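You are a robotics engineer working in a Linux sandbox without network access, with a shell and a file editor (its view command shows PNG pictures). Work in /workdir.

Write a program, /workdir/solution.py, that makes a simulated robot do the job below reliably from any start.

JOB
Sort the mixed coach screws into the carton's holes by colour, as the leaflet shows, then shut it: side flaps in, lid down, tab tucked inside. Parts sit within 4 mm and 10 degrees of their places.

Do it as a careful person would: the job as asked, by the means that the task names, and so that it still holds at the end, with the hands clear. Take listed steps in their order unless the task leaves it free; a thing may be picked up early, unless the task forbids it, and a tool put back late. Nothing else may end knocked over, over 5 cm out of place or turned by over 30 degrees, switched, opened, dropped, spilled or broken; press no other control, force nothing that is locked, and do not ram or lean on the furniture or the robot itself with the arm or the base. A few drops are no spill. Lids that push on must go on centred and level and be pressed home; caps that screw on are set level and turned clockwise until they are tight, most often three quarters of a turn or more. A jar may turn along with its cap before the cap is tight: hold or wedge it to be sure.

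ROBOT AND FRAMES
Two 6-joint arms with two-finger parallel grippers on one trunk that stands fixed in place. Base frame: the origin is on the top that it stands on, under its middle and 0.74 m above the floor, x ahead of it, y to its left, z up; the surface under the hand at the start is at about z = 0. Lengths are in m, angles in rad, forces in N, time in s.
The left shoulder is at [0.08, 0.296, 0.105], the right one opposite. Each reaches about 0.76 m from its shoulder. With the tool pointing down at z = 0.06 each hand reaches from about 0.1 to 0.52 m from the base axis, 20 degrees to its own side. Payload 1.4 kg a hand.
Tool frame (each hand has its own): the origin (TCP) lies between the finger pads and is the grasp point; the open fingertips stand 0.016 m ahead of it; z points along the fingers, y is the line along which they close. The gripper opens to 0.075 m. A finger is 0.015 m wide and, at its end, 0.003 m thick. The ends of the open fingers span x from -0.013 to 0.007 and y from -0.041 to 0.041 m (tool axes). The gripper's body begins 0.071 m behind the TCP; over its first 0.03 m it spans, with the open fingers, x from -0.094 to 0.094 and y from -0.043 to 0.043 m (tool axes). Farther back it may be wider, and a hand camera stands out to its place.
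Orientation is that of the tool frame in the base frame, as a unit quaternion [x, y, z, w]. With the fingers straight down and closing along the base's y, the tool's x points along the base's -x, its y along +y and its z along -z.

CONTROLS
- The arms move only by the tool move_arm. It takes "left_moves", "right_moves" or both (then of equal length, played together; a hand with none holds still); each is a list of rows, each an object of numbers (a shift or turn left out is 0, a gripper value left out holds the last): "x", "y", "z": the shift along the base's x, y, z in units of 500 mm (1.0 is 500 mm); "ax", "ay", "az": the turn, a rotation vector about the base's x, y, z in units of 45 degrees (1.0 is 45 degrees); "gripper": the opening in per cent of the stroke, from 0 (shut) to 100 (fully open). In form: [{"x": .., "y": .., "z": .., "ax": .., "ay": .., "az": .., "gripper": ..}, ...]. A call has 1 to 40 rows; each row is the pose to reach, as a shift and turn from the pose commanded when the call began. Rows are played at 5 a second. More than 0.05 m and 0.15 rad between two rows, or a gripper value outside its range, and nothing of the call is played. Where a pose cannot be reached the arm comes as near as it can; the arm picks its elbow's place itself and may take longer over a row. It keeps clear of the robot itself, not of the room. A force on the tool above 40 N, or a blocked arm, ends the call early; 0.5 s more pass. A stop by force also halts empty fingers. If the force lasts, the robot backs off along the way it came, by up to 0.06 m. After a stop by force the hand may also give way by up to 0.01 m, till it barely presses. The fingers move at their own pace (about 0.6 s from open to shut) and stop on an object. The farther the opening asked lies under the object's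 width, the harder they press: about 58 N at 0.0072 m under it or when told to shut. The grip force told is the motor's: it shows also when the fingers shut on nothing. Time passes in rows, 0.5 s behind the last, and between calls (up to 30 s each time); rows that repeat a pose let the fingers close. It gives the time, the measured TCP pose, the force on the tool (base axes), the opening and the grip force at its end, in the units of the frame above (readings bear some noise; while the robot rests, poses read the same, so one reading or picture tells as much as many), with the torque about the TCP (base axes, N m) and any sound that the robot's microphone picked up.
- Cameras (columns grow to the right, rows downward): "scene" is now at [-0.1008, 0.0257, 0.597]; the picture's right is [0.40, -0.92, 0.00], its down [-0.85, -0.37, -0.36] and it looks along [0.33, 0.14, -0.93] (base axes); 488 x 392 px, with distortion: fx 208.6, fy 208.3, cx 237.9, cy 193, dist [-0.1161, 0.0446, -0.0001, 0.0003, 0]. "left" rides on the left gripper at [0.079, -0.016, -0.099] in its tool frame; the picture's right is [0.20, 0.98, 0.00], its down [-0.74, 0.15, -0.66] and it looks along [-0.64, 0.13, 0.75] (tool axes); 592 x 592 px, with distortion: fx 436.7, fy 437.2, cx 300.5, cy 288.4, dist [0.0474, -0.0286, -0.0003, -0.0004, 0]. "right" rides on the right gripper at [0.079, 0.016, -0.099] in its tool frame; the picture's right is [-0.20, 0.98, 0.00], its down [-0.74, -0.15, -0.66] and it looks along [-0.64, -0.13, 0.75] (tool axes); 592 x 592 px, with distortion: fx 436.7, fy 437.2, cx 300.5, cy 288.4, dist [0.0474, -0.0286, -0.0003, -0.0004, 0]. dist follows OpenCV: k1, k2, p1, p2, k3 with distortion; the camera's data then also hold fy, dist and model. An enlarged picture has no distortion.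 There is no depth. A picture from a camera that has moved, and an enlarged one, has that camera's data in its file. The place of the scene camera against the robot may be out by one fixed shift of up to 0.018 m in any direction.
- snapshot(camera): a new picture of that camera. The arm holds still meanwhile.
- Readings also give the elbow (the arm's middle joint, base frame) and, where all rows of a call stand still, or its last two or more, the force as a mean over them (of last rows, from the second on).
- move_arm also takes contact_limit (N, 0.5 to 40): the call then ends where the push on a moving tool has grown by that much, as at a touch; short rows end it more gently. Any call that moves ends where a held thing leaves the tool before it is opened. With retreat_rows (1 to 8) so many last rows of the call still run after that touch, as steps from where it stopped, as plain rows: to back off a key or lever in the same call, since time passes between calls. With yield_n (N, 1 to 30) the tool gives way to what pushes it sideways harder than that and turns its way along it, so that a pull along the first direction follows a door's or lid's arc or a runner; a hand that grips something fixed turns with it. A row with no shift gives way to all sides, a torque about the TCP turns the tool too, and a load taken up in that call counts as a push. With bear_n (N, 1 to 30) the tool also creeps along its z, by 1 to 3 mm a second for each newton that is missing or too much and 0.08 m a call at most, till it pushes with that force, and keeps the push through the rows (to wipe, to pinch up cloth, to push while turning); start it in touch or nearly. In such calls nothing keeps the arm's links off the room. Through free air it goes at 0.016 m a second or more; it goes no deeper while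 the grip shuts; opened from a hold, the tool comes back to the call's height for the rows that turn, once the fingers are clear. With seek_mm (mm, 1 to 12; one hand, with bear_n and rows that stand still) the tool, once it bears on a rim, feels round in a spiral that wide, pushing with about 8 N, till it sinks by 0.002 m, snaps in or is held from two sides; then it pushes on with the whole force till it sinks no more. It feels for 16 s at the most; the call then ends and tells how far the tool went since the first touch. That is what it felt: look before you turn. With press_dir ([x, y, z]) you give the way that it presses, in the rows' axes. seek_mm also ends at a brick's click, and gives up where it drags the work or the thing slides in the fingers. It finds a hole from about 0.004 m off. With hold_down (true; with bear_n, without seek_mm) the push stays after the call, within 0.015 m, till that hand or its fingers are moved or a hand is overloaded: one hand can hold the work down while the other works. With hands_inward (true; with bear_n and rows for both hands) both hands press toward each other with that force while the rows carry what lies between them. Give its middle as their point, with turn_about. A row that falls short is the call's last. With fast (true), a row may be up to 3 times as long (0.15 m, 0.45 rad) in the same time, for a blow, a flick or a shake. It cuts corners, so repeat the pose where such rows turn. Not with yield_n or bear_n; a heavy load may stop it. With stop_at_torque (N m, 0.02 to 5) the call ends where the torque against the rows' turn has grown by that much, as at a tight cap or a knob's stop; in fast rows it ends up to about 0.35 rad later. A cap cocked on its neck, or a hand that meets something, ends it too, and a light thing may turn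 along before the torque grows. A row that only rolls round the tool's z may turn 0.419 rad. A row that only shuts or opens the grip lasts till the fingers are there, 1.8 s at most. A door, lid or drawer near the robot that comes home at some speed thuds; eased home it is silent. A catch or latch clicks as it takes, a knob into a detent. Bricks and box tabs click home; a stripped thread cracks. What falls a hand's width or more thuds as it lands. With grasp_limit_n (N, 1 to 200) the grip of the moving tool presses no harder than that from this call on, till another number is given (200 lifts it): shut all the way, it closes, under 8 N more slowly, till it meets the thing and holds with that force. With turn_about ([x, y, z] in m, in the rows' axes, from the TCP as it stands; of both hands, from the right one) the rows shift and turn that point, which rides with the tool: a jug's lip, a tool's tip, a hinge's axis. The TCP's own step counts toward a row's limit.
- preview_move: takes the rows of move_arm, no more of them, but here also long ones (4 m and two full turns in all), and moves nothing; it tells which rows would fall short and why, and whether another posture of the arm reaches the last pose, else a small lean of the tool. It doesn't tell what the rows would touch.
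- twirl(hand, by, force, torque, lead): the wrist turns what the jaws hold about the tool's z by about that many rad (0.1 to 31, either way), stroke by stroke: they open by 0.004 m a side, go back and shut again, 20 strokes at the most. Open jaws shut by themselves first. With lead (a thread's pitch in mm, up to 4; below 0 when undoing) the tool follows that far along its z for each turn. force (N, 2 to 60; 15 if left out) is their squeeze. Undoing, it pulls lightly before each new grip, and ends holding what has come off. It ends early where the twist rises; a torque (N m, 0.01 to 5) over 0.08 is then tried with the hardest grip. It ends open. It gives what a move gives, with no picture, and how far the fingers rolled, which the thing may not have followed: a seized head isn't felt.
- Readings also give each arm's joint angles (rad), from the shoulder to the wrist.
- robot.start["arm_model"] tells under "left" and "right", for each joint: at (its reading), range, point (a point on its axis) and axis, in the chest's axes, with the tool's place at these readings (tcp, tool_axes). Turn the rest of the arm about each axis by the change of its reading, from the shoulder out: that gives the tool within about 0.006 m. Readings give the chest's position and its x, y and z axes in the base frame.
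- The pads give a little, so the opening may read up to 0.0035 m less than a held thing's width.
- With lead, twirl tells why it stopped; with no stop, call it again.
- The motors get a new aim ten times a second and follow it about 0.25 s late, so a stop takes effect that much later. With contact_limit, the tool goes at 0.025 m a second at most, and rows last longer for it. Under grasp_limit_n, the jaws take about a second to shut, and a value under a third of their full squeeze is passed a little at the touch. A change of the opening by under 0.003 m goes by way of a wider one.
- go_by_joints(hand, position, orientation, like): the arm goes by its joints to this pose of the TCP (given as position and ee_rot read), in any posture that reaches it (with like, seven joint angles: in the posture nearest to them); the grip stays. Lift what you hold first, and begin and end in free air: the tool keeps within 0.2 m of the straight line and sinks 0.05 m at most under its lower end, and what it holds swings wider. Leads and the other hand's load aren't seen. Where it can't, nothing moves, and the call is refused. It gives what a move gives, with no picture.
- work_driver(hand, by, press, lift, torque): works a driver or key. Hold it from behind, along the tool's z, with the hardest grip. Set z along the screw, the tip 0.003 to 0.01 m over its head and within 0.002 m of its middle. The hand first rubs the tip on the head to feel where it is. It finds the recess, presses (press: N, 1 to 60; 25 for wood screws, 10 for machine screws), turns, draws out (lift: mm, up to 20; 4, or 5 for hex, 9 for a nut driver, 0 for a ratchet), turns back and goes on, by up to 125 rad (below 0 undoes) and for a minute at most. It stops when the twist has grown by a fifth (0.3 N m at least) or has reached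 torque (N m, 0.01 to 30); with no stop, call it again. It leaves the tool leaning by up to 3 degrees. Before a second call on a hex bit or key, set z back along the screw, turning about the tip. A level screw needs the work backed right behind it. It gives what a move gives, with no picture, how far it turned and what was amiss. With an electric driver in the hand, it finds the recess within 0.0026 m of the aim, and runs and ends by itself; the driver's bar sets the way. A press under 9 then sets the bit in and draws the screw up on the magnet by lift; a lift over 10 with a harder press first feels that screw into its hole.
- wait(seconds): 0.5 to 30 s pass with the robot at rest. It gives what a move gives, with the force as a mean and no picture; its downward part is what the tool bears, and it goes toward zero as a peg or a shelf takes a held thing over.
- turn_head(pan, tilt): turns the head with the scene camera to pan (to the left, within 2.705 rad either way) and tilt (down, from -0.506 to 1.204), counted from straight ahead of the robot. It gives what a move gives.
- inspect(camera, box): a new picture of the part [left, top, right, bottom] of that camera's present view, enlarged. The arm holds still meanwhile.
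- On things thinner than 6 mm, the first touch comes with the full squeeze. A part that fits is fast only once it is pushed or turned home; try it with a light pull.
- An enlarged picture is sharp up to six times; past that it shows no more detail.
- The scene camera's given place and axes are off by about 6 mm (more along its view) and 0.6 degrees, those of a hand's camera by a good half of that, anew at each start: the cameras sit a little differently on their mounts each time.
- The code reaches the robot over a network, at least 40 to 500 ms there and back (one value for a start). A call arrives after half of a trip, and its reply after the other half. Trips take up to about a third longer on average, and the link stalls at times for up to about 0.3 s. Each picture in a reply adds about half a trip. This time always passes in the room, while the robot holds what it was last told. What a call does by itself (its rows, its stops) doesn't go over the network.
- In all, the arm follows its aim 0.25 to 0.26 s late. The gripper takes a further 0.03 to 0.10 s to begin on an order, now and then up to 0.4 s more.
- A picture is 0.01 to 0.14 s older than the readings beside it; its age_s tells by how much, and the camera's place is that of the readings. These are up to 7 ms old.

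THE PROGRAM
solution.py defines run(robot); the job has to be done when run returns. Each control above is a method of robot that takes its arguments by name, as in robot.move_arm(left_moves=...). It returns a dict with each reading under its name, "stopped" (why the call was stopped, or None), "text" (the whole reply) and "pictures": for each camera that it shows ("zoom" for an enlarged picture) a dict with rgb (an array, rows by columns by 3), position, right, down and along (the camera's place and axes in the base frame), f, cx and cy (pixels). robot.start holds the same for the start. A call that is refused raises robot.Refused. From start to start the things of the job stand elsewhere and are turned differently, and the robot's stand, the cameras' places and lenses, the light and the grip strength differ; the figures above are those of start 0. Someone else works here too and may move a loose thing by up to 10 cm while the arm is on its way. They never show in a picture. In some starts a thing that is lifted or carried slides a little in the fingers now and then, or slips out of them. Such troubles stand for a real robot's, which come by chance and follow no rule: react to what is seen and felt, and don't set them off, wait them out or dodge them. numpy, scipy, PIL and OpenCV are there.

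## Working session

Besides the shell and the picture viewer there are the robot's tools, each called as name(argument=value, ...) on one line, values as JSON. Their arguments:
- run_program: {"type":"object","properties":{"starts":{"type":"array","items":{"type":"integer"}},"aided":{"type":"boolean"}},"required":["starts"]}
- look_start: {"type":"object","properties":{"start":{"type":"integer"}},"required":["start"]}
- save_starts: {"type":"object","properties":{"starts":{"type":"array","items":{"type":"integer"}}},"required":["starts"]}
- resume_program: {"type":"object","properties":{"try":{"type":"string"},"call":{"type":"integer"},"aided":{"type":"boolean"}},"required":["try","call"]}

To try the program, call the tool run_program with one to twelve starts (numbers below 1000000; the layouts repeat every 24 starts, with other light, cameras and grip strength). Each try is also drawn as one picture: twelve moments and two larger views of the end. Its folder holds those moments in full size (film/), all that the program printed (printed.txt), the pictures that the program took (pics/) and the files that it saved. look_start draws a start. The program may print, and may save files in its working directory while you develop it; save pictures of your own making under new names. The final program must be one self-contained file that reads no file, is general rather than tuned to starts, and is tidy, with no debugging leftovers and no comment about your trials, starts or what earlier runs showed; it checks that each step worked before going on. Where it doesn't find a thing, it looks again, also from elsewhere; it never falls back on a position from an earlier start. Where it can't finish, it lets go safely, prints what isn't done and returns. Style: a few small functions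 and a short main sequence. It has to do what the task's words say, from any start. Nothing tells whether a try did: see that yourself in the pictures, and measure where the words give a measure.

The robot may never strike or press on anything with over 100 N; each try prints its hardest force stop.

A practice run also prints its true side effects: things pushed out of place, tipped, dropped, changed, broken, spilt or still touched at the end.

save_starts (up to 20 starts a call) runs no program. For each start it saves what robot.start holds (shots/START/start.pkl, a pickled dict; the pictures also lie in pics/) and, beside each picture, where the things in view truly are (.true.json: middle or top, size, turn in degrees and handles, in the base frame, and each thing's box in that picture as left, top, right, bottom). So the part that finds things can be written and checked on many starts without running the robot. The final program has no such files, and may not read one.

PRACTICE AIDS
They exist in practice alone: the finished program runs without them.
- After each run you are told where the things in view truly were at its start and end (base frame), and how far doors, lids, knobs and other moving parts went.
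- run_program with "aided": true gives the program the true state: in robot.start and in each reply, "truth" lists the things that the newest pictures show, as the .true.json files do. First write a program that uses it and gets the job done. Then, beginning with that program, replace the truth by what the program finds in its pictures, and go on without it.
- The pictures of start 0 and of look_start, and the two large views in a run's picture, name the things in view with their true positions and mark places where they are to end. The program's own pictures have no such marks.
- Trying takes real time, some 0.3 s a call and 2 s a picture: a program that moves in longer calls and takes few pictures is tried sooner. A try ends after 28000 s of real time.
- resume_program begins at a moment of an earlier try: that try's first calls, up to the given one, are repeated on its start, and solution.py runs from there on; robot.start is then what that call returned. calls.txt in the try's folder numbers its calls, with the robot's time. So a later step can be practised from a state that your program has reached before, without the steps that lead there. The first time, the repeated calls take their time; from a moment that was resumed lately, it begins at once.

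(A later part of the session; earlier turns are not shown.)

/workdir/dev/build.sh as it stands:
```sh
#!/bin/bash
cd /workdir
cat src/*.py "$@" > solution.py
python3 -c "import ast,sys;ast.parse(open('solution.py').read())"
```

```bash
cd /workdir; cat src/g_scene.py src/h_sort.py
```

```text
class Scene:
    """The robot and the things around it."""

    def __init__(self, robot):
        self.robot, self.belief, self.things = robot, Belief(), []
        self.belief.reset("scene camera", 0, [10 * MM] * 3 + [0.7 * DEG] * 3)
        self.arms = {side: Arm(self, side) for side in ("left", "right")}
        self.carton, self.leaflet = Carton(self.belief, "carton"), Leaflet(self.belief, "leaflet")
        self.blocks = [Block(self.belief, name) for name in ("first block", "second block")]
        self.overview, self.swing = None, 0
        self.tidy = None  # the carton's plan while no screw lay about

    def note(self, *words):
        pass

    def boxes(self, without=None):
        return [part for thing in self.things if thing is not without for part in thing.boxes(thing.pose)]

    def nearest_arm(self, thing):
        return self.arms["left" if thing.pose[1, 3] > self.carton.pose[1, 3] else "right"]

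    def obstacles(self, arm, without=None, resting=False):
        """The boxes and the balls that an arm has to keep clear of."""
        other, = (other for other in self.arms.values() if other is not arm)
        return SURROUNDINGS + self.boxes(without), other.balls(REST[other.side] if resting else other.joints)

    def play(self, paths, gap=None, **options):
        """Move the arms along paths of joint angles. Tells whether a touch ended the move."""
        count = max(map(len, paths.values()))
        paths = {arm: [arm.joints] + path + path[-1:] * (count - len(path)) for arm, path in paths.items()}
        for first in range(0, count, 40):
            moves = {arm.side + "_moves": arm.rows(path[first:first + 41], gap) for arm, path in paths.items()}
            reply = self.robot.move_arm(**moves, **options)
            for arm in self.arms.values():
                arm.read(reply)
            if reply["stopped"] and "contact_limit" in options:
                return True
            if reply["stopped"] or "out of reach" in reply["text"]:
                raise Trouble(f"a move ended early: {reply['stopped'] or 'out of reach'}")
        return False

    def look(self, arm=None):
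        name = arm.side if arm else "scene"
        return View(self, self.robot.snapshot(camera=name)["pictures"][name], arm)

    def zoom(self, centre, radius):
        """An enlarged picture of a place from the scene camera."""
        size = np.array(self.overview.rgb.shape[1::-1])
        half = size * np.clip(radius * self.overview.scale(centre) / size[1], 1 / 12, 0.5)
        middle = np.clip(self.overview.pixels(centre), half, size - half)
        reply = self.robot.inspect(camera="scene", box=[int(value) for value in (*(middle - half), *(middle + half))])
        return View(self, reply["pictures"]["zoom"])

    def sight(self, thing):
        """Look closely at a thing with the scene camera. Gives the view, or None if the thing is not there."""
        view = self.zoom(apply(thing.pose, (0, 0, thing.level)), thing.radius + 20 * MM)
        if thing.covered:
            view.gauge_lid(thing)
        return view if view.locate(thing) else None

    def find(self, thing):
        """Look for a thing all over the table with the scene camera, and add it to the known ones."""
        places = itertools.product(np.arange(0.06, 0.38, thing.tile) + thing.tile / 2,
                                   np.arange(-0.38, 0.58, thing.tile) + thing.tile / 2)
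        matches = [self.overview.search(thing, place, 0.55 * thing.tile, thing.turns) for place in places]
        if thing.name in self.belief.slots:  # favour the place where it was
            score, place = self.overview.search(thing, self.belief[thing.name][:2], 15 * MM, thing.turns)
            matches.append((1.3 * score, place))
        ranked = [place for _, place in sorted(matches, key=lambda match: -match[0])
                  if all(np.linalg.norm(place[:2] - other.pose[:2, 3]) > 0.09 for other in self.things)]
        for place in ranked[:4]:
            self.belief.reset(thing.name, place, UNKNOWN_PLACE)
            if self.sight(thing):
                self.things.append(thing)
                return
        raise Trouble(f"the {thing.name} is not to be seen")

    def rest(self, but=None):
        """Stand the arms up. If neither is to work, the left one swings aside as the lookout asks."""
        for side, swing in (("right", 0), ("left", 0 if but else self.swing)):
            if self.arms[side] is not but:
                self.arms[side].rest(swing)

    def survey(self, pan, swing):
        """Find the things, with the arms out of the way."""
        self.swing = swing
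        self.rest()
        self.robot.turn_head(pan=pan, tilt=1.05)
        self.belief.drift("scene camera", [3 * MM] * 3 + [0.2 * DEG] * 3)
        self.overview, self.things = self.look(), []
        for thing in (self.carton, *self.blocks, self.leaflet):
            self.find(thing)

    def lost(self):
        """The colours of the screws that are not known to stand in a block or in the carton."""
        standing = Counter(colour for thing in (self.carton, *self.blocks) for colour in thing.screws.values())
        return list((Counter(HOLE_COLOURS) - standing).elements())

    def count(self):
        """See which screws stand in the blocks, and whether a lost one has dropped into its hole."""
        for block in self.blocks:
            view = self.zoom(apply(block.pose, (0, 0, BLOCK_Z)), 75 * MM)
            wood = np.median(view.colours(apply(block.pose, ring((0, 0, BLOCK_Z), 45 * MM, 24)[:, 0])), axis=1)
            colours = [view.screw_colour(block.screw(socket), wood) for socket in range(len(SOCKETS))]
            block.screws = {socket: colour for socket, colour in enumerate(colours) if colour}
            self.note("colours", block.screws)
        for colour in () if self.tidy is None else self.lost():
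            view = self.review()
            filled = [hole for hole in self.carton.free_holes(colour) if view.hole_is_filled(self.carton, hole, 0.2)]
            self.carton.screws.update(dict.fromkeys(filled[:1], colour))
        if self.tidy is None and not self.lost():
            self.tidy = self.plan()

    def plan(self):
        """The plan of the carton and the table around it."""
        return self.zoom(self.carton.pose[:3, 3], 160 * MM).plan(apply(self.carton.pose, self.carton.floor(PLAN)))

    def floor(self, places):
        """Where the middle of a screw's head is if it lies at these places (x, y), on the table or a block."""
        points = np.insert(places, 2, 0, axis=-1)
        heights = [block.floor(apply(inverse(block.pose), points)[..., :2])[..., 2] for block in self.blocks]
        return np.insert(places, 2, np.maximum(*heights), axis=-1)

    def stray(self):
        """The likeliest place of a lost screw that the scene camera sees: its score and pose."""
        if self.tidy is None or not self.lost():
            return 0, None
        change = self.plan() - self.tidy
        score, screw = screw_outline(change - np.nanmedian(change, (1, 2), keepdims=True), self.carton.floor(PLAN))
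        places = [block.pose[:3, 3] for block in self.blocks] + list(apply(self.carton.pose, NOOKS.reshape(-1, 3)))
        matches = [self.zoom(place, 160 * MM).litter(place) for place in places]
        return max((score, self.carton.pose @ screw), *matches, key=lambda match: match[0])

    def review(self):
        """A view of the carton from the scene camera, with the arms out of the way."""
        self.rest()
        self.belief.drift(self.carton.name, (4 * MM, 4 * MM, 2 * DEG))
        if view := self.sight(self.carton):
            return view
        raise Trouble("the carton is not where it was")


# ---------------------------------------------------------------- sorting

def in_hand(lean):
    """The pose in the tool frame of an upright screw taken with this lean."""
    return frame(GRIP_POINT, attitude(0, lean).T @ attitude(0))


def ease(arm, poses, obstacles, gap, held=None, wanted=5 * MM):
    """How well an arm reaches these poses: 1 at best, under 0 if it does not or would touch something."""
    worst, joints = 1, None
    for pose in poses:
        joints = arm.solve(pose, joints)
        worst = min(worst, (arm.chain.margin(joints) - 0.03) / 0.15)
        if worst < 0:
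            break
        worst = min(worst, arm.room(joints, obstacles, gap, held) / wanted,
                    *(0.1 + np.abs(joints - shunned).max() / 0.3 for shunned in arm.shunned))
    return worst


def easiest(ways, rate, trouble):
    """The first of some ways that is easy to go, or else the easiest one."""
    best = (0, None)
    for way in ways:
        best = max(best, (rate(way), way), key=lambda pair: pair[0])
        if best[0] > 0.9:
            break
    if best[0] <= 0:
        raise Trouble(trouble)
    return best[1]


def best_grip(arm, screw, held, obstacles, gap):
    """Of the six ways to hold a standing screw by its flats, the best: its ease and the tool's pose."""
    ways = []
    for turn in np.arange(6) * 60 * DEG:
        tool = screw @ frame(turn=(0, 0, turn)) @ inverse(held)
        score = ease(arm, [raised(tool, height * MM) for height in (35, 2, 15)], obstacles, gap)
        ways.append((score - 0.1 * abs(arm.solve(tool)[5]) if score > 0 else score, tool))
    return max(ways, key=lambda way: way[0])


def plan(scene, colour, arms):
    """Choose a screw of this colour, its hole, the arm and its lean."""
    carton, choices = scene.carton, []
    for arm, lean in itertools.product(arms, (8, 15, 22, 29, 36, 43)):
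        obstacles, held = scene.obstacles(arm, resting=True), in_hand(lean)
        picks = [(best_grip(arm, block.screw(socket), held, obstacles, PICK_GAP)[0], block, socket)
                 for block in scene.blocks for socket, name in block.screws.items()
                 if name == colour and scene.nearest_arm(block) is arm]
        if picks:
            pick_ease, block, socket = max(picks, key=lambda pick: pick[0])
            for hole in carton.free_holes(colour):
                place_ease, _ = best_grip(arm, carton.screw(hole), held, obstacles, RELEASE_GAP)
                near = HOLES[hole][0] * (1 if arm.side == "right" else -1)
                score = min(pick_ease, place_ease)
                choices.append((score > 0, score + 30 * near - abs(lean - 22) / 100, arm, lean, block, socket, hole))
    return max(choices, key=lambda choice: choice[:2], default=(False,))


def above(arm, pose, least=30 * MM, most=65 * MM):
    """The pose straight above this one, as high as the arm comfortably goes."""
    heights = np.arange(most, least, -5 * MM)
    fits = (height for height in heights if arm.chain.margin(arm.solve(raised(pose, height))) > 0.04)
    return raised(pose, next(fits, least))


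def viewpoint(arm, thing, heading, lean=20, wanted=20 * MM, aside=(0, 0, 0)):
    """A tool pose, turned about as asked, from which the hand's camera sees a thing or a place beside it."""
    target, obstacles = apply(thing.pose, np.add((0, 0, thing.level), aside)), arm.scene.obstacles(arm)
    poses = (tool_at(target, attitude(heading + swing, lean + tip), apply(arm.mount, np.array([0, -up, 0.94]) * far))
             for up, swing, tip, far in itertools.product(
                 (0.35, 0.5, 0.1), (0, 25, -25, 50, -50, 80, -80), (0, 12, -12, 24), (0.21, 0.24, 0.27)))
    return easiest(poses, lambda pose: ease(arm, [pose], obstacles, PICK_GAP, arm.held, wanted),
                   f"the {arm.side} hand gets no view of the {thing.name}")


def heading_of(tool):
    """The heading and the lean of a tool pose."""
    return np.arctan2(-tool[0, 1], tool[1, 1]) / DEG, np.arcsin(-tool[2, 0]) / DEG


def check(arm, thing, **search):
    """Look at a thing with the hand's camera; it must be about where it was."""
    view = arm.scene.look(arm)
    if not view.locate(thing, **search):
        raise Trouble(f"the {thing.name} is not where it was")
    return view


def approach(arm, thing, gap, poses, exactly=False):
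    """Look at a thing with the hand's camera and go to the first of some poses in its frame."""
    arm.scene.rest(but=arm)
    arm.grip(gap)
    arm.travel(viewpoint(arm, thing, heading_of(thing.pose @ poses[0])[0]))
    check(arm, thing)
    arm.travel(thing.pose @ poses[0])
    if exactly:
        arm.scene.look(arm).locate(thing, reach=10 * MM, turn=2.5 * DEG)
    return [thing.pose @ pose for pose in poses]


def calibrate(arm):
    """Learn the errors of an arm's readings by looking at the carton from two sides."""
    carton = arm.scene.carton
    away = carton.pose[:2, 3] - arm.chain.points[0, :2]
    for swing in (-25, 25):
        arm.travel(viewpoint(arm, carton, np.arctan2(away[1], away[0]) / DEG + swing, wanted=35 * MM))
        check(arm, carton, reach=45 * MM)


def pick(arm, block, socket, lean):
    """Take a screw out of its block."""
    scene, held = arm.scene, in_hand(lean)

    def grip_pose():
        score, tool = best_grip(arm, block.screw(socket), held, scene.obstacles(arm), PICK_GAP)
        if score < 0:
            raise Trouble("the screw is out of reach")
        return tool

    arm.grip(PICK_GAP)
    arm.travel(viewpoint(arm, block, *heading_of(grip_pose())))
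    check(arm, block)
    place = inverse(block.pose) @ grip_pose()
    arm.travel(raised(block.pose @ place, 25 * MM))
    check(arm, block, reach=8 * MM, turn=2.5 * DEG)
    if arm.go(block.pose @ place, step=5 * MM, contact_limit=15):
        raise Trouble("the fingers met something above the screw")
    arm.settle(block.pose @ place)
    held[[0, 2], 3] = apply(inverse(arm.pose), block.screw(socket)[:3, 3])[[0, 2]]
    arm.grip(0)
    scene.note("gripped", arm.gap, held[:3, 3] / MM)
    colour = block.screws.pop(socket)
    if abs(arm.gap - HEAD_FLATS) > 2.5 * MM:
        arm.grip(PICK_GAP)
        raise Trouble("the fingers did not get the screw by its head")
    arm.held, arm.colour = held, colour
    arm.go(above(arm, arm.pose), step=8 * MM)


def place(arm, hole):
    """Put the held screw into a hole of the carton."""
    scene, carton = arm.scene, arm.scene.carton

    def grip_pose():
        score, tool = best_grip(arm, carton.screw(hole), arm.held, scene.obstacles(arm), RELEASE_GAP)
        if score < 0:
            raise Trouble("the hole is out of reach")
        return tool

    def height():
        return arm.pose[2, 3] - seat[2, 3]

    arm.travel(viewpoint(arm, carton, *heading_of(grip_pose())))
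    check(arm, carton)
    seat = inverse(carton.pose) @ grip_pose()
    arm.travel(above(arm, carton.pose @ seat))
    for shift in ((0, 0), (0, 0), (2.5, 0), (-2.5, 0), (0, 2.5), (0, -2.5), (5, 0), (-5, 0)):
        aim = seat @ frame(np.array([*shift, 0]) * MM)
        arm.go(raised(carton.pose @ aim, 31 * MM))
        check(arm, carton, reach=8 * MM, turn=2.5 * DEG)
        arm.settle(raised(carton.pose @ aim, 29 * MM))
        scene.note("over hole", hole)
        arm.go(raised(carton.pose @ aim, 12 * MM), step=3 * MM)
        scene.note("probe", arm.force, difference(carton.pose @ seat, arm.pose)[:3] / MM)
        if height() < 19.5 * MM:
            break
    else:
        raise Trouble("the screw does not go into its hole")
    arm.go(raised(arm.pose, -height()), step=4 * MM)
    scene.note("seated", arm.force, difference(carton.pose @ seat, arm.pose)[:3] / MM)
    arm.held, carton.screws[hole] = None, arm.colour
    arm.grip(RELEASE_GAP)
    scene.belief.drift(carton.name, (1 * MM, 1 * MM, 0.5 * DEG))
    arm.go(above(arm, arm.pose))


def sort(scene):
    """Bring the screws from the blocks to the carton, in the leaflet's order."""
    carton = scene.carton
    if min(carton.flaps.values()) <= AJAR:
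        return
    missing = [colour for hole, colour in enumerate(HOLE_COLOURS) if hole not in carton.screws]
    for arm in reversed(scene.arms.values()) if missing else ():
        scene.rest(but=arm)
        calibrate(arm)
    for colour in missing:
        choice = plan(scene, colour, [arm])
        if not choice[0]:
            choice = plan(scene, colour, scene.arms.values())
        if not choice[0]:
            raise Trouble(f"no {colour} screw can be brought to its hole")
        _, score, arm, lean, block, socket, hole = choice
        scene.note("plan", colour, arm.side, lean, block.name, socket, hole, score)
        scene.rest(but=arm)
        pick(arm, block, socket, lean)
        place(arm, hole)
    view = scene.review()
    scene.note("a", "filled")
    carton.screws = {hole: colour for hole, colour in carton.screws.items() if view.hole_is_filled(carton, hole)}
    if scene.lost():
        raise Trouble("a hole of the carton is empty")
```

```bash
cd /workdir; cat src/i_shut.py; cat dev/dbg.py dev/x12.py dev/x14.py dev/drop.py dev/x6.py dev/x10.py dev/n2.sh
```

```text
# ---------------------------------------------------------------- shutting

def touching(arm, part, angle, spot, turn, finger):
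    """The tool pose in which a finger touches a card at this angle, with its tip over a spot (mm) of the card.

    `finger` is where that finger stands along the tool's y; 0 means both, shut.
    """
    carton, balls = arm.scene.carton, hand_balls(2 * abs(finger), arm.side)
    card = carton.pose @ hinge(part, {**carton.angles, part: angle})
    tool = tool_at(apply(card, np.array([*spot, 0]) * MM), turn, FINGERTIP + (0, finger, 0))
    balls = placed(inverse(card) @ tool, balls[(balls[:, 1] * finger >= 0) & (balls[:, 2] > -50 * MM)])
    half = np.array(CARDS[part]) * (MM, MM / 2)
    aside = np.linalg.norm(np.maximum(np.abs(balls[:, :2] - (0, half[1])) - half, 0), axis=1)
    over = aside < balls[:, 3]
    return frame(card[:3, 2] * (np.sqrt(balls[over, 3] ** 2 - aside[over] ** 2) - balls[over, 2]).max()) @ tool


def sweep(arm, part, end, *way):
    """The poses that bring a finger behind an open card and push it along its arc."""
    start = OPEN[part] + 8 / CARDS[part][1] / DEG
    poses = [touching(arm, part, angle, *way) for angle in np.linspace(start, end, 12)]
    return [poses[0] @ frame((0, 0, -30 * MM))] + poses


def slant(arm, part, spot, turn, finger):
    """The angle at which a finger meets an open card."""
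    card = arm.scene.carton.pose @ hinge(part, OPEN)
    tip = apply(inverse(card) @ touching(arm, part, OPEN[part], spot, turn, finger), FINGERTIP + (0, finger, 0)) / MM
    return np.arctan2(tip[2] - 2.5, CARDS[part][1] - tip[1]) / DEG


def lengthwise(arm):
    """The heading along the carton from this arm's end of it."""
    return yaw_of(arm.scene.carton.pose) / DEG + (0 if arm.side == "left" else 180)


def choose(scene, ways, avoided=()):
    """An easy one of some ways (arm, gap, poses), with its poses in the carton's frame.

    Of the carton, only the boxes in `avoided` are in the way.
    """
    def rate(way):
        arm, gap, poses = way
        boxes, balls = scene.obstacles(arm, without=scene.carton, resting=True)
        return ease(arm, poses, ([*boxes, *avoided], balls), gap, wanted=8 * MM)

    arm, gap, poses = easiest(ways, rate, "no hand gets at the carton to shut it")
    scene.note("way", "", rate((arm, gap, poses)), arm.side, heading_of(poses[2]))
    return arm, gap, [inverse(scene.carton.pose) @ pose for pose in poses]


def flap_ways(scene, part):
    carton = scene.carton
    for arm in sorted(scene.arms.values(), key=lambda arm: arm.side != part):
        ways = []
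        for swing, lean, roll, x, finger in itertools.product(
                range(-180, 180, 30), (-10, 0, 15, 30, 45), (0, -15, 15), (0, -20, 20), (0, -0.035, 0.035)):
            way = (x, 24), attitude(lengthwise(arm) + swing, lean, roll), finger
            ways.append((slant(arm, part, *way), abs(x) / 10 + abs(roll) / 5, way))
        for angle, _, way in sorted(ways, key=lambda way: max(way[0], 30) + way[1]):
            if angle < 58 and arm.chain.margin(arm.solve(touching(arm, part, 12, *way))) > 0.03:
                yield arm, 2 * abs(way[2]), sweep(arm, part, 12, *way)


def lid_ways(scene):
    """Along the lid's arc until it meets the flaps, then straight down, which drags the carton least."""
    for roll, swing, x, lean, side in itertools.product(
            (0, 12, -12), (0, 20, -20, 40, -40), (0, -25, 25), (20, 32, 8, 44), ("right", "left")):
        arm = scene.arms[side]
        poses = sweep(arm, "lid", 60, (x, 78), attitude(lengthwise(arm) + swing, lean, roll), 0)
        yield arm, 0, poses + [raised(poses[-1], -depth * MM) for depth in (25, 58)]


def tuck_ways(scene, shift):
    """The open hand astride the lid's front half: one finger holds the lid down, the other pushes the tab in."""
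    for x, lean, side in itertools.product((15, 35, 0, -20), (30, 38, 45), ("right", "left")):
        arm, way = scene.arms[side], 1 if side == "right" else -1
        place, turn = scene.carton.pose, attitude(lengthwise(arm) + way * 15, lean)
        points = np.array([(way * x, (front + rear) / 2 + shift, z) for front, rear, z in TUCK]) * MM
        yield arm, 74.5 * MM, [tool_at(point, turn, FINGER_CORNER) for point in apply(place, points)]


def fold_flap(scene, part):
    """Fold a flap in and hold it down until its crease has given."""
    arm, gap, poses = choose(scene, flap_ways(scene, part), scene.carton.boxes(scene.carton.pose, without=part))
    poses = approach(arm, scene.carton, gap, poses)
    arm.go(*poses[1:], step=8 * MM)
    arm.press(raised(poses[-1], -8.5 * MM), step=1.5 * MM)
    scene.robot.wait(seconds=5)
    scene.note("a", part)
    arm.go(arm.pose @ frame((0, 0, -50 * MM)), step=8 * MM)
    scene.carton.flaps[part] = AJAR
    scene.note("a", part)


def fold_lid(scene):
    """Bring the lid down over the flaps, slowly where they resist, and crease it so that it stays ajar."""
    arm, gap, poses = choose(scene, lid_ways(scene))
    *arc, past_flaps, low = approach(arm, scene.carton, gap, poses)
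    arm.go(*arc[1:], step=8 * MM)
    scene.note("a", "lid top")
    arm.press(past_flaps, step=0.28 * MM)
    scene.note("a", "past flaps")
    scene.carton.expect_lid(AJAR)
    scene.carton.flaps.update(left=0, right=0)
    arm.press(low, step=2 * MM)
    scene.robot.wait(seconds=5)
    scene.note("a", "low")
    arm.go(raised(low, 60 * MM), step=6 * MM)
    scene.note("a", "lid")


def tuck(scene, shift):
    """Push the tab behind the front wall and press the lid home."""
    arm, gap, poses = choose(scene, tuck_ways(scene, shift))
    approach(arm, scene.carton, gap, poses)
    check(arm, scene.carton, reach=8 * MM, turn=2.5 * DEG)
    for (front, rear, z), pose in zip(TUCK[1:], poses[1:]):
        move = arm.press if z < 65 else arm.go
        move(scene.carton.pose @ pose, step=(2.5 if z < 100 else 6) * MM, gap=(rear - front) * MM / np.cos(15 * DEG))
        scene.note("a", front, rear, z, arm.force)


def shut(scene):
    """Fold in the flaps, bring the lid down and tuck its tab in, as far as that is still to do."""
    carton = scene.carton
    if not carton.covered:
        for part in carton.flaps:
            if carton.flaps[part] > AJAR:
                fold_flap(scene, part)
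        view = scene.review()
        carton.flaps = {part: AJAR if view.flap_is_folded(carton, part) else OPEN[part] for part in carton.flaps}
        if max(carton.flaps.values()) > AJAR:
            raise Trouble("a flap did not stay folded")
        fold_lid(scene)
        scene.review()
    scene.note("a", "lid seen", carton.angles["lid"])
    if carton.angles["lid"] > HOME:
        tuck(scene, next(carton.shifts))
        scene.review()
        scene.note("a", "lid seen", carton.angles["lid"])
    if carton.angles["lid"] > HOME:
        raise Trouble("the lid is not home")


# ======== development harness (not part of the final program)
import pickle, time, traceback, os
np.set_printoptions(precision=2, suppress=True, linewidth=200)
SCENE, STATES, BASE = [], {}, [0]
_scene_init = Scene.__init__
def _scene_init2(s, r): _scene_init(s, r); SCENE[:] = [s]
Scene.__init__ = _scene_init2
def dump_state(s):
    return dict(belief=(dict(s.belief.slots), s.belief.mean.copy(), s.belief.cov.copy()), things=[t.name for t in s.things],
                screws={t.name: dict(t.screws) for t in [s.carton] + s.blocks}, angles=dict(s.carton.angles),
                arms={k: (a.joints.copy(), a.gap, None if a.held is None else a.held.copy(), a.force, a.colour) for k, a in s.arms.items()},
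                overview=OVER[0])
OVER = [None]
def load_state(s, st):
    s.belief.slots, s.belief.mean, s.belief.cov = dict(st['belief'][0]), st['belief'][1].copy(), st['belief'][2].copy()
    allt = {t.name: t for t in [s.carton, s.leaflet] + s.blocks}
    s.things = [allt[n] for n in st['things']]
    for n, v in st['screws'].items(): allt[n].screws = dict(v)
    s.carton.flaps = {k: st['angles'][k] for k in ('left', 'right')}
    if 'lid' not in s.belief.slots: s.carton.expect_lid(st['angles']['lid'])
    for k, v in st['arms'].items(): a = s.arms[k]; a.joints, a.gap, a.held, a.force = v[:4]; a.colour = (v[4:] or [None])[0]
    if st['overview'] is not None: OVER[0] = st['overview']; s.overview = View(s, st['overview'])
class Recorder:
    def __init__(s, robot):
        s._r = robot; s.start = robot.start; s.Refused = robot.Refused; s.log = []; s.truth = robot.start.get('truth', []); s.time = 0
    def __getattr__(s, name):
        def call(**kw):
            if SCENE: STATES[BASE[0] + len(s.log)] = dump_state(SCENE[0])
            r = getattr(s._r, name)(**kw)
            if name == 'snapshot' and kw['camera'] == 'scene': OVER[0] = r['pictures']['scene']
            s.log.append((name, kw, r)); s.truth = r.get('truth', s.truth); s.time = r.get('time', s.time)
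            if r.get('stopped'): NOTE.write('   STOP %s\n' % r['stopped'])
            for l in r['text'].split('\n'):
                if 'sound' in l.lower() or 'heard' in l.lower(): NOTE.write('   TEXT %s\n' % l[:300])
            return r
        return call
NOTE = open('notes.txt', 'w')
def _fmt(w):
    if isinstance(w, (float, np.floating)): return '%.3g' % w
    if isinstance(w, (list, tuple)): return '[' + ' '.join(map(_fmt, w)) + ']'
    return str(w)
def _true_carton(s):
    t = [t for t in s.robot.truth if t['name'] == 'coach screw carton']
    return on_table(*t[0]['centre'][:2], t[0]['yaw'] * DEG) if t else None
def _now(t):
    if 'now' in t: return t['now']
    for v in t.values():
        if isinstance(v, dict) and 'now' in v: return v['now']
def _note(s, *words):
    extra = ''
    if words[0] == 'locate':
        p = s.belief[words[2]] if words[2] in s.belief.slots else None
        ts = [t for t in s.robot.truth if t['name'] in ('coach screw carton', 'screw block') and np.linalg.norm(p[:2] - t['centre'][:2]) < .05]
        if ts: extra = ' prior err %s %.1f' % ((p[:2] - ts[0]['centre'][:2]) / MM, p[2] / DEG - ts[0]['yaw'])
    if words[0] in ('over hole', 'seated', 'plan', 'truth') and _true_carton(s) is not None:
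        C = inverse(_true_carton(s))
        for t in s.robot.truth:
            if t['name'].endswith('coach screw'):
                p = apply(C, t['centre']) / MM
                if abs(p[0]) < 90 and abs(p[1]) < 60: extra += ' %s%s t%s y%.0f' % (t['name'][0], p.round().astype(int), t['tilt'], (t['yaw'] - yaw_of(inverse(C)) / DEG + 30) % 60 - 30)
    if words[0] == 'a':
        for t in s.robot.truth:
            if t['name'] == 'coach screw carton': extra += ' C%s %s' % (np.round(np.array(t['centre'][:2]) * 1000).astype(int), t['yaw']) + (' tilt %s' % t['tilt'] if t.get('tilt') else '')
        for key, word in (('L', 'left coach'), ('R', 'right coach'), ('lid', 'carton lid'), ('tab', 'carton tab')):
            for t in s.robot.truth:
                if word in t['name']: extra += ' %s %s' % (key, _now(t))
    NOTE.write('#%d t%.0f %s%s\n' % (s.robot._r.i if isinstance(getattr(s.robot._r, '__dict__', {}).get('i'), int) else BASE[0] + len(s.robot.log), s.robot.time, ' '.join(map(_fmt, words)), extra)); NOTE.flush()
Scene.note = _note
_run = run
def run(robot):
    rec = Recorder(robot); t0 = time.time()
    try: _run(rec)
    except Exception: traceback.print_exc(file=NOTE); print(traceback.format_exc()[-300:])
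    NOTE.write('real %.0f s cpu %.0f\n' % (time.time() - t0, time.process_time())); NOTE.flush()
    pickle.dump((rec.start, rec.log), open('log.pkl', 'wb'))
    STATES[BASE[0] + len(rec.log)] = dump_state(SCENE[0]); pickle.dump((rec.start, STATES), open('states.pkl', 'wb'))


# ======== practice hook: let screws go beside or behind the carton
_place, RNG, DROPS = place, [], [0]
def let_go(arm):
    s = arm.scene
    if not RNG: RNG.append(np.random.default_rng(int(abs(s.robot.start['left_ft_force'][0]) * 1000 + s.robot.start['left_position'][0] * 1e5 + SEED)))
    rng, way = RNG[0], -1 if arm.side == 'left' else 1
    for _ in range(400):
        spot = apply(s.carton.pose, np.array([way * rng.uniform(90, 170), rng.uniform(-30, 160), rng.uniform(50, 70)]) * MM)
        tool = tool_at(spot, attitude(lengthwise(arm) + rng.uniform(-90, 90), rng.uniform(0, 45)), GRIP_POINT)
        if ease(arm, [tool, raised(tool, .04)], s.obstacles(arm), 20 * MM, arm.held, 10 * MM) > .8: break
    arm.travel(raised(tool, .04)); arm.go(tool); arm.held = None; arm.grip(25 * MM); arm.go(raised(tool, .04)); DROPS[0] += 1
    s.note('DROP at', spot / MM)
SEED = 0
ATTEMPTS = 14
def place(arm, *a):
    if DROPS[0] < 2 and len(arm.scene.carton.screws) in (0, 3)[DROPS[0]:DROPS[0] + 1]:
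        let_go(arm); raise Trouble('let go for practice')
    _place(arm, *a)
    if DROPS[0] == 2: raise SystemExit
def shut(scene): pass
_note0 = Scene.note
def _note1(s, *words):
    if words[0] == 'locate' and words[3] > 40 and words[4] > 0.7: return
    if words[0] in ('fallen', 'nipped', 'loose', 'stood', 'down'):
        words += tuple('%s%s t%s' % (t['name'][0], (np.array(t['centre']) * 1000).round().astype(int), t.get('tilt')) for t in s.robot.truth if t['name'].endswith('coach screw') and (t.get('tilt', 0) > 10 or t['centre'][2] > .032))
    _note0(s, *words)
Scene.note = _note1
_gather, FAILS = gather, []
def gather(scene):
    if len(FAILS) >= 3: raise SystemExit
    try: _gather(scene); FAILS.clear()
    except Trouble: FAILS.append(1); raise
_run1 = _run
def _run(robot):
    with contextlib.suppress(SystemExit): _run1(robot)


# ======== practice hook: let go of the screw after so many rows of its carry
DROP = {'rows': None}
_play = Scene.play
def _play_drop(s, paths, gap=None, **options):
    arm = next(iter(paths)); path = paths[arm]
    if DROP['rows'] is None or arm.held is None: return _play(s, paths, gap, **options)
    if DROP['rows'] >= min(len(path), 36): DROP['rows'] -= min(len(path), 36); return _play(s, paths, gap, **options)
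    k, DROP['rows'] = DROP['rows'], None
    rows = arm.rows([arm.joints] + path[:k + 3], None)
    for r in rows[k:]: r['gripper'] = 30.0
    arm.held = None; s.note('DROP at', arm.chain.pose(path[k], arm.errors)[:3, 3] / MM)
    arm.read(s.robot.move_arm(**{arm.side + '_moves': rows}))
    raise Trouble('let go for practice')
Scene.play = _play_drop
def strays(s):
    C = inverse(_true_carton(s)) if _true_carton(s) is not None else np.eye(4)
    return ['%s%s tilt %s' % (t['name'][0], (apply(C, t['centre']) / MM).round().astype(int), t.get('tilt')) for t in s.robot.truth
            if t['name'].endswith('coach screw') and (t.get('tilt', 0) > 10 or t['centre'][2] > .032)]
ATTEMPTS = 14
_place, RNG = place, []
def place(arm, *a):
    if not RNG: RNG.append(np.random.default_rng(int(abs(arm.scene.robot.start['left_ft_force'][0]) * 1000 + arm.scene.robot.start['left_position'][0] * 1e5)))
    DROP['rows'] = int(RNG[0].integers(0, 17)) if RNG[0].random() < 0.45 and len(RNG) < 5 else None
    if DROP['rows'] is not None: RNG.append(0)
    _place(arm, *a); DROP['rows'] = None
def shut(scene): pass
_note0 = Scene.note
def _note1(s, *words):
    if words[0] == 'locate' and words[3] > 40 and words[4] > 0.7: return
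    if words[0] in ('fallen', 'nipped', 'loose', 'stood', 'down'):
        words += tuple('%s%s t%s' % (t['name'][0], (np.array(t['centre']) * 1000).round().astype(int), t.get('tilt')) for t in s.robot.truth if t['name'].endswith('coach screw') and (t.get('tilt', 0) > 10 or t['centre'][2] > .032))
    _note0(s, *words)
Scene.note = _note1
_gather, FAILS = gather, []
def gather(scene):
    if len(FAILS) >= 2: raise SystemError('enough')
    try: _gather(scene); FAILS.clear()
    except Trouble: FAILS.append(1); raise
# practice: drop the first screw over the carton, take it up, then force the give-up path with it in hand
ATTEMPTS = 2
_place, _put_down = place, put_down
def place(arm, *a):
    DROP['rows'] = 14; _place(arm, *a); DROP['rows'] = None; raise Trouble('no drop')
def put_down(arm, for_good=False):
    if not for_good: raise Trouble('forced give-up')
    _put_down(arm, True)
for d in runs/$1_*; do echo == $d; grep "DROP\|fallen\|TROUBLE\|STOP\|Error\|take\|closer\|nipped\|put \|real" $d/notes.txt | grep -v "fallen 0 None" | sed 's/  */ /g;s/\[ /[/g' | cut -c1-140; done
```

```bash
cd /workdir; sed -i 's/^ATTEMPTS = 14/ATTEMPTS = 7/' dev/x12.py; sed -i "s/if words\[0\] in ('fallen', 'nipped', 'loose', 'stood', 'down')/if words[0] in ('fallen', 'nipped', 'loose', 'stood', 'down', 'feel')/" dev/x12.py dev/x6.py; sed -i 's/\\|put \\|real/\\|put \\|feel\\|loose\\|stood\\|real/' dev/n2.sh; cat dev/n2.sh; dev/build.sh dev/dbg.py dev/x12.py dev/x14.py
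```

```text
for d in runs/$1_*; do echo == $d; grep "DROP\|fallen\|TROUBLE\|STOP\|Error\|take\|closer\|nipped\|put \|feel\|loose\|stood\|real" $d/notes.txt | grep -v "fallen 0 None" | sed 's/  */ /g;s/\[ /[/g' | cut -c1-140; done
```

run_program(starts=[105,112,78,109], aided=true)

```text
start 105: the program ran to its end; ended at 406 s after 151 calls; force stops 0; side effects: none; picture: runs/058_start105/film.png
truly, at the start (base frame, m): coach screw carton middle [0.16, 0.153, 0.028], turned -110.0 degrees; yellow coach screw middle [0.215, 0.398, 0.029], turned -112.0 degrees; yellow coach screw middle [0.242, 0.332, 0.029], turned -112.0 degrees; yellow coach screw middle [0.169, -0.171, 0.029], turned -57.0 degrees; yellow coach screw middle [0.183, -0.102, 0.029], turned -57.0 degrees; black coach screw middle [0.195, 0.352, 0.029], turned -112.0 degrees; black coach screw middle [0.211, -0.144, 0.029], turned -57.0 degrees; zinc coach screw middle [0.261, 0.379, 0.029], turned -112.0 degrees; zinc coach screw middle [0.141, -0.129, 0.029], turned -57.0 degrees; left coach screw carton flap middle [0.19, 0.234, 0.069], turned to 132.0 degrees (shut 0.0, open 200.0); screw block middle [0.228, 0.365, 0.014], turned -112.0 degrees; leaflet middle [0.434, 0.436, 0.133], turned -91.0 degrees; coach screw carton tab middle [0.251, 0.12, 0.132], turned to 36.0 degrees (shut 5.0, open 100.0); coach screw carton lid middle [0.228, 0.128, 0.092], turned to 128.0 degrees (shut 0.0, open 200.0); right coach screw carton flap middle [0.13, 0.071, 0.068], turned to 138.0 degrees (shut 0.0, open 200.0); screw block middle [0.176, -0.136, 0.014], turned -57.0 degrees
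truly, at the end (base frame, m): coach screw carton middle [0.16, 0.153, 0.028], turned -110.0 degrees; yellow coach screw middle [0.323, 0.235, 0.006], turned -131.0 degrees; yellow coach screw middle [0.242, 0.332, 0.029], turned -112.0 degrees; yellow coach screw middle [0.169, -0.171, 0.029], turned -57.0 degrees; yellow coach screw middle [0.183, -0.102, 0.029], turned -57.0 degrees; black coach screw middle [0.195, 0.351, 0.029], turned -112.0 degrees; black coach screw middle [0.211, -0.144, 0.029], turned -57.0 degrees; zinc coach screw middle [0.261, 0.379, 0.029], turned -112.0 degrees; zinc coach screw middle [0.141, -0.129, 0.029], turned -57.0 degrees; leaflet middle [0.434, 0.436, 0.133], turned -91.0 degrees; screw block middle [0.228, 0.365, 0.014], turned -112.0 degrees; left coach screw carton flap middle [0.19, 0.234, 0.069], turned to 132.0 degrees (shut 0.0, open 200.0); coach screw carton tab middle [0.251, 0.12, 0.132], turned to 36.0 degrees (shut 5.0, open 100.0); screw block middle [0.176, -0.136, 0.014], turned -57.0 degrees; coach screw carton lid middle [0.228, 0.128, 0.092], turned to 128.0 degrees (shut 0.0, open 200.0)
truly, parts that move: left coach screw carton flap turns from 0 (shut) to 200 (open) degrees: 132 at the start, 132 to 132 on the way, 132 at the end; coach screw carton tab turns from 5 (shut) to 100 (open) degrees: 36 at the start, 36 to 36 on the way, 36 at the end; coach screw carton lid turns from 0 (shut) to 200 (open) degrees: 128 at the start, 128 to 128 on the way, 128 at the end; right coach screw carton flap turns from 0 (shut) to 200 (open) degrees: 138 at the start, 138 to 138 on the way, 138 at the end
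Looking things over again: let go for practice.
Looking things over again: not every screw is to be seen.
Looking things over again: not every screw is to be seen.
Looking things over again: not every screw is to be seen.

start 112: the program ran to its end; ended at 723 s after 313 calls; force stops 0; side effects: none; picture: runs/058_start112/film.png
truly, at the start (base frame, m): coach screw carton middle [0.2, 0.159, 0.028], turned -112.0 degrees; yellow coach screw middle [0.113, 0.461, 0.029], turned -59.0 degrees; yellow coach screw middle [0.181, 0.444, 0.029], turned -59.0 degrees; yellow coach screw middle [0.154, -0.15, 0.029], turned -105.0 degrees; yellow coach screw middle [0.215, -0.114, 0.029], turned -105.0 degrees; black coach screw middle [0.202, -0.162, 0.029], turned -105.0 degrees; zinc coach screw middle [0.156, 0.487, 0.029], turned -59.0 degrees; zinc coach screw middle [0.167, -0.101, 0.029], turned -105.0 degrees; screw block middle [0.147, 0.452, 0.014], turned -59.0 degrees; screw block middle [0.184, -0.132, 0.014], turned -105.0 degrees; leaflet middle [0.415, 0.398, 0.133], turned -88.0 degrees; left coach screw carton flap middle [0.232, 0.239, 0.069], turned to 132.0 degrees (shut 0.0, open 200.0); coach screw carton tab middle [0.289, 0.123, 0.132], turned to 36.0 degrees (shut 5.0, open 100.0); right coach screw carton flap middle [0.167, 0.078, 0.068], turned to 138.0 degrees (shut 0.0, open 200.0); coach screw carton lid middle [0.267, 0.132, 0.092], turned to 128.0 degrees (shut 0.0, open 200.0)
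truly, at the end (base frame, m): coach screw carton middle [0.2, 0.159, 0.028], turned -111.0 degrees; yellow coach screw middle [0.2, 0.214, 0.027], turned -62.0 degrees; yellow coach screw middle [0.237, 0.199, 0.027], turned 129.0 degrees; yellow coach screw middle [0.188, 0.182, 0.027], turned 9.0 degrees; yellow coach screw middle [0.225, 0.168, 0.027], turned 9.0 degrees; black coach screw middle [0.138, 0.418, 0.029], turned -59.0 degrees; zinc coach screw middle [0.156, 0.486, 0.029], turned -59.0 degrees; zinc coach screw middle [0.166, -0.102, 0.029], turned -105.0 degrees; left coach screw carton flap middle [0.231, 0.239, 0.069], turned to 132.0 degrees (shut 0.0, open 200.0); coach screw carton lid middle [0.267, 0.133, 0.091], turned to 128.5 degrees (shut 0.0, open 200.0); right coach screw carton flap middle [0.168, 0.078, 0.068], turned to 138.0 degrees (shut 0.0, open 200.0); coach screw carton tab middle [0.29, 0.124, 0.132], turned to 36.0 degrees (shut 5.0, open 100.0); screw block middle [0.147, 0.452, 0.014], turned -59.0 degrees; leaflet middle [0.415, 0.398, 0.133], turned -88.0 degrees; screw block middle [0.184, -0.132, 0.014], turned -105.0 degrees
truly, parts that move: left coach screw carton flap turns from 0 (shut) to 200 (open) degrees: 132 at the start, 132 to 132 on the way, 132 at the end; coach screw carton tab turns from 5 (shut) to 100 (open) degrees: 36 at the start, 36 to 36 on the way, 36 at the end; right coach screw carton flap turns from 0 (shut) to 200 (open) degrees: 138 at the start, 138 to 138 on the way, 138 at the end; coach screw carton lid turns from 0 (shut) to 200 (open) degrees: 128 at the start, 128 to 128.5 on the way, 128.5 at the end
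Looking things over again: let go for practice.
Looking things over again: let go for practice.
Looking things over again: the screw slipped out of the fingers.

start 78: the program ran to its end; ended at 927 s after 417 calls; force stops 0; side effects: none; picture: runs/058_start78/film.png
truly, at the start (base frame, m): coach screw carton middle [0.205, 0.175, 0.028], turned -119.0 degrees; yellow coach screw middle [0.245, 0.343, 0.029], turned -120.0 degrees; yellow coach screw middle [0.117, -0.045, 0.029], turned -112.0 degrees; yellow coach screw middle [0.182, -0.017, 0.029], turned -112.0 degrees; black coach screw middle [0.163, -0.064, 0.029], turned -112.0 degrees; zinc coach screw middle [0.27, 0.386, 0.029], turned -120.0 degrees; zinc coach screw middle [0.135, 0.001, 0.029], turned -112.0 degrees; left coach screw carton flap middle [0.246, 0.251, 0.069], turned to 132.0 degrees (shut 0.0, open 200.0); screw block middle [0.236, 0.377, 0.014], turned -120.0 degrees; coach screw carton lid middle [0.268, 0.14, 0.092], turned to 128.0 degrees (shut 0.0, open 200.0); coach screw carton tab middle [0.289, 0.129, 0.132], turned to 36.0 degrees (shut 5.0, open 100.0); leaflet middle [0.431, 0.458, 0.133], turned -90.0 degrees; right coach screw carton flap middle [0.162, 0.099, 0.068], turned to 138.0 degrees (shut 0.0, open 200.0); screw block middle [0.149, -0.031, 0.014], turned -112.0 degrees
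truly, at the end (base frame, m): coach screw carton middle [0.206, 0.175, 0.028], turned -119.0 degrees; yellow coach screw middle [0.249, 0.21, 0.027], turned -60.0 degrees; yellow coach screw middle [0.213, 0.229, 0.027], turned -69.0 degrees; yellow coach screw middle [0.232, 0.18, 0.027], turned 121.0 degrees; yellow coach screw middle [0.179, -0.017, 0.029], turned 84.0 degrees; black coach screw middle [0.199, 0.37, 0.029], turned -120.0 degrees; black coach screw middle [0.162, -0.065, 0.029], turned -111.0 degrees; zinc coach screw middle [0.268, 0.388, 0.029], turned -120.0 degrees; zinc coach screw middle [0.132, 0.0, 0.029], turned -111.0 degrees; leaflet middle [0.431, 0.458, 0.133], turned -90.0 degrees; left coach screw carton flap middle [0.248, 0.25, 0.069], turned to 132.0 degrees (shut 0.0, open 200.0); screw block middle [0.233, 0.379, 0.014], turned -120.0 degrees; coach screw carton tab middle [0.291, 0.127, 0.132], turned to 36.0 degrees (shut 5.0, open 100.0); coach screw carton lid middle [0.269, 0.139, 0.091], turned to 128.6 degrees (shut 0.0, open 200.0)
truly, parts that move: left coach screw carton flap turns from 0 (shut) to 200 (open) degrees: 132 at the start, 132 to 132 on the way, 132 at the end; coach screw carton lid turns from 0 (shut) to 200 (open) degrees: 128 at the start, 128 to 128.6 on the way, 128.6 at the end; coach screw carton tab turns from 5 (shut) to 100 (open) degrees: 36 at the start, 36 to 36 on the way, 36 at the end; right coach screw carton flap turns from 0 (shut) to 200 (open) degrees: 138 at the start, 138 to 138 on the way, 138 at the end
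Looking things over again: let go for practice.
Looking things over again: let go for practice.
Looking things over again: not every screw is to be seen.
Looking things over again: the fingers did not get the fallen screw.
Looking things over again: not every screw is to be seen.

start 109: the program ran to its end; ended at 778 s after 336 calls; force stops 0; side effects: none; picture: runs/058_start109/film.png
truly, at the start (base frame, m): coach screw carton middle [0.167, 0.109, 0.028], turned -95.0 degrees; yellow coach screw middle [0.292, 0.389, 0.029], turned -85.0 degrees; yellow coach screw middle [0.116, -0.137, 0.029], turned -112.0 degrees; yellow coach screw middle [0.181, -0.109, 0.029], turned -112.0 degrees; black coach screw middle [0.242, 0.384, 0.029], turned -85.0 degrees; black coach screw middle [0.162, -0.156, 0.029], turned -112.0 degrees; zinc coach screw middle [0.288, 0.438, 0.029], turned -85.0 degrees; zinc coach screw middle [0.135, -0.091, 0.029], turned -112.0 degrees; screw block middle [0.265, 0.411, 0.014], turned -85.0 degrees; left coach screw carton flap middle [0.174, 0.195, 0.069], turned to 132.0 degrees (shut 0.0, open 200.0); leaflet middle [0.45, 0.407, 0.133], turned -90.0 degrees; coach screw carton tab middle [0.263, 0.101, 0.132], turned to 36.0 degrees (shut 5.0, open 100.0); coach screw carton lid middle [0.239, 0.103, 0.092], turned to 128.0 degrees (shut 0.0, open 200.0); right coach screw carton flap middle [0.161, 0.022, 0.068], turned to 138.0 degrees (shut 0.0, open 200.0); screw block middle [0.149, -0.123, 0.014], turned -112.0 degrees
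truly, at the end (base frame, m): coach screw carton middle [0.168, 0.111, 0.028], turned -95.0 degrees; yellow coach screw middle [0.152, 0.164, 0.027], turned 145.0 degrees; yellow coach screw middle [0.192, 0.161, 0.027], turned 67.0 degrees; yellow coach screw middle [0.15, 0.13, 0.027], turned -67.0 degrees; yellow coach screw middle [0.19, 0.126, 0.027], turned -35.0 degrees; black coach screw middle [0.242, 0.385, 0.029], turned -85.0 degrees; black coach screw middle [0.162, -0.156, 0.029], turned -112.0 degrees; zinc coach screw middle [0.288, 0.439, 0.029], turned -85.0 degrees; zinc coach screw middle [0.135, -0.091, 0.029], turned -112.0 degrees; left coach screw carton flap middle [0.175, 0.197, 0.069], turned to 132.0 degrees (shut 0.0, open 200.0); coach screw carton lid middle [0.24, 0.105, 0.091], turned to 129.0 degrees (shut 0.0, open 200.0); right coach screw carton flap middle [0.16, 0.024, 0.068], turned to 138.0 degrees (shut 0.0, open 200.0); coach screw carton tab middle [0.265, 0.103, 0.131], turned to 36.0 degrees (shut 5.0, open 100.0); screw block middle [0.148, -0.123, 0.014], turned -112.0 degrees; leaflet middle [0.45, 0.407, 0.133], turned -90.0 degrees; screw block middle [0.265, 0.412, 0.014], turned -85.0 degrees
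truly, parts that move: left coach screw carton flap turns from 0 (shut) to 200 (open) degrees: 132 at the start, 132 to 132 on the way, 132 at the end; coach screw carton tab turns from 5 (shut) to 100 (open) degrees: 36 at the start, 36 to 36 on the way, 36 at the end; coach screw carton lid turns from 0 (shut) to 200 (open) degrees: 128 at the start, 128 to 129 on the way, 129 at the end; right coach screw carton flap turns from 0 (shut) to 200 (open) degrees: 138 at the start, 138 to 138 on the way, 138 at the end
Looking things over again: let go for practice.
Looking things over again: let go for practice.
```

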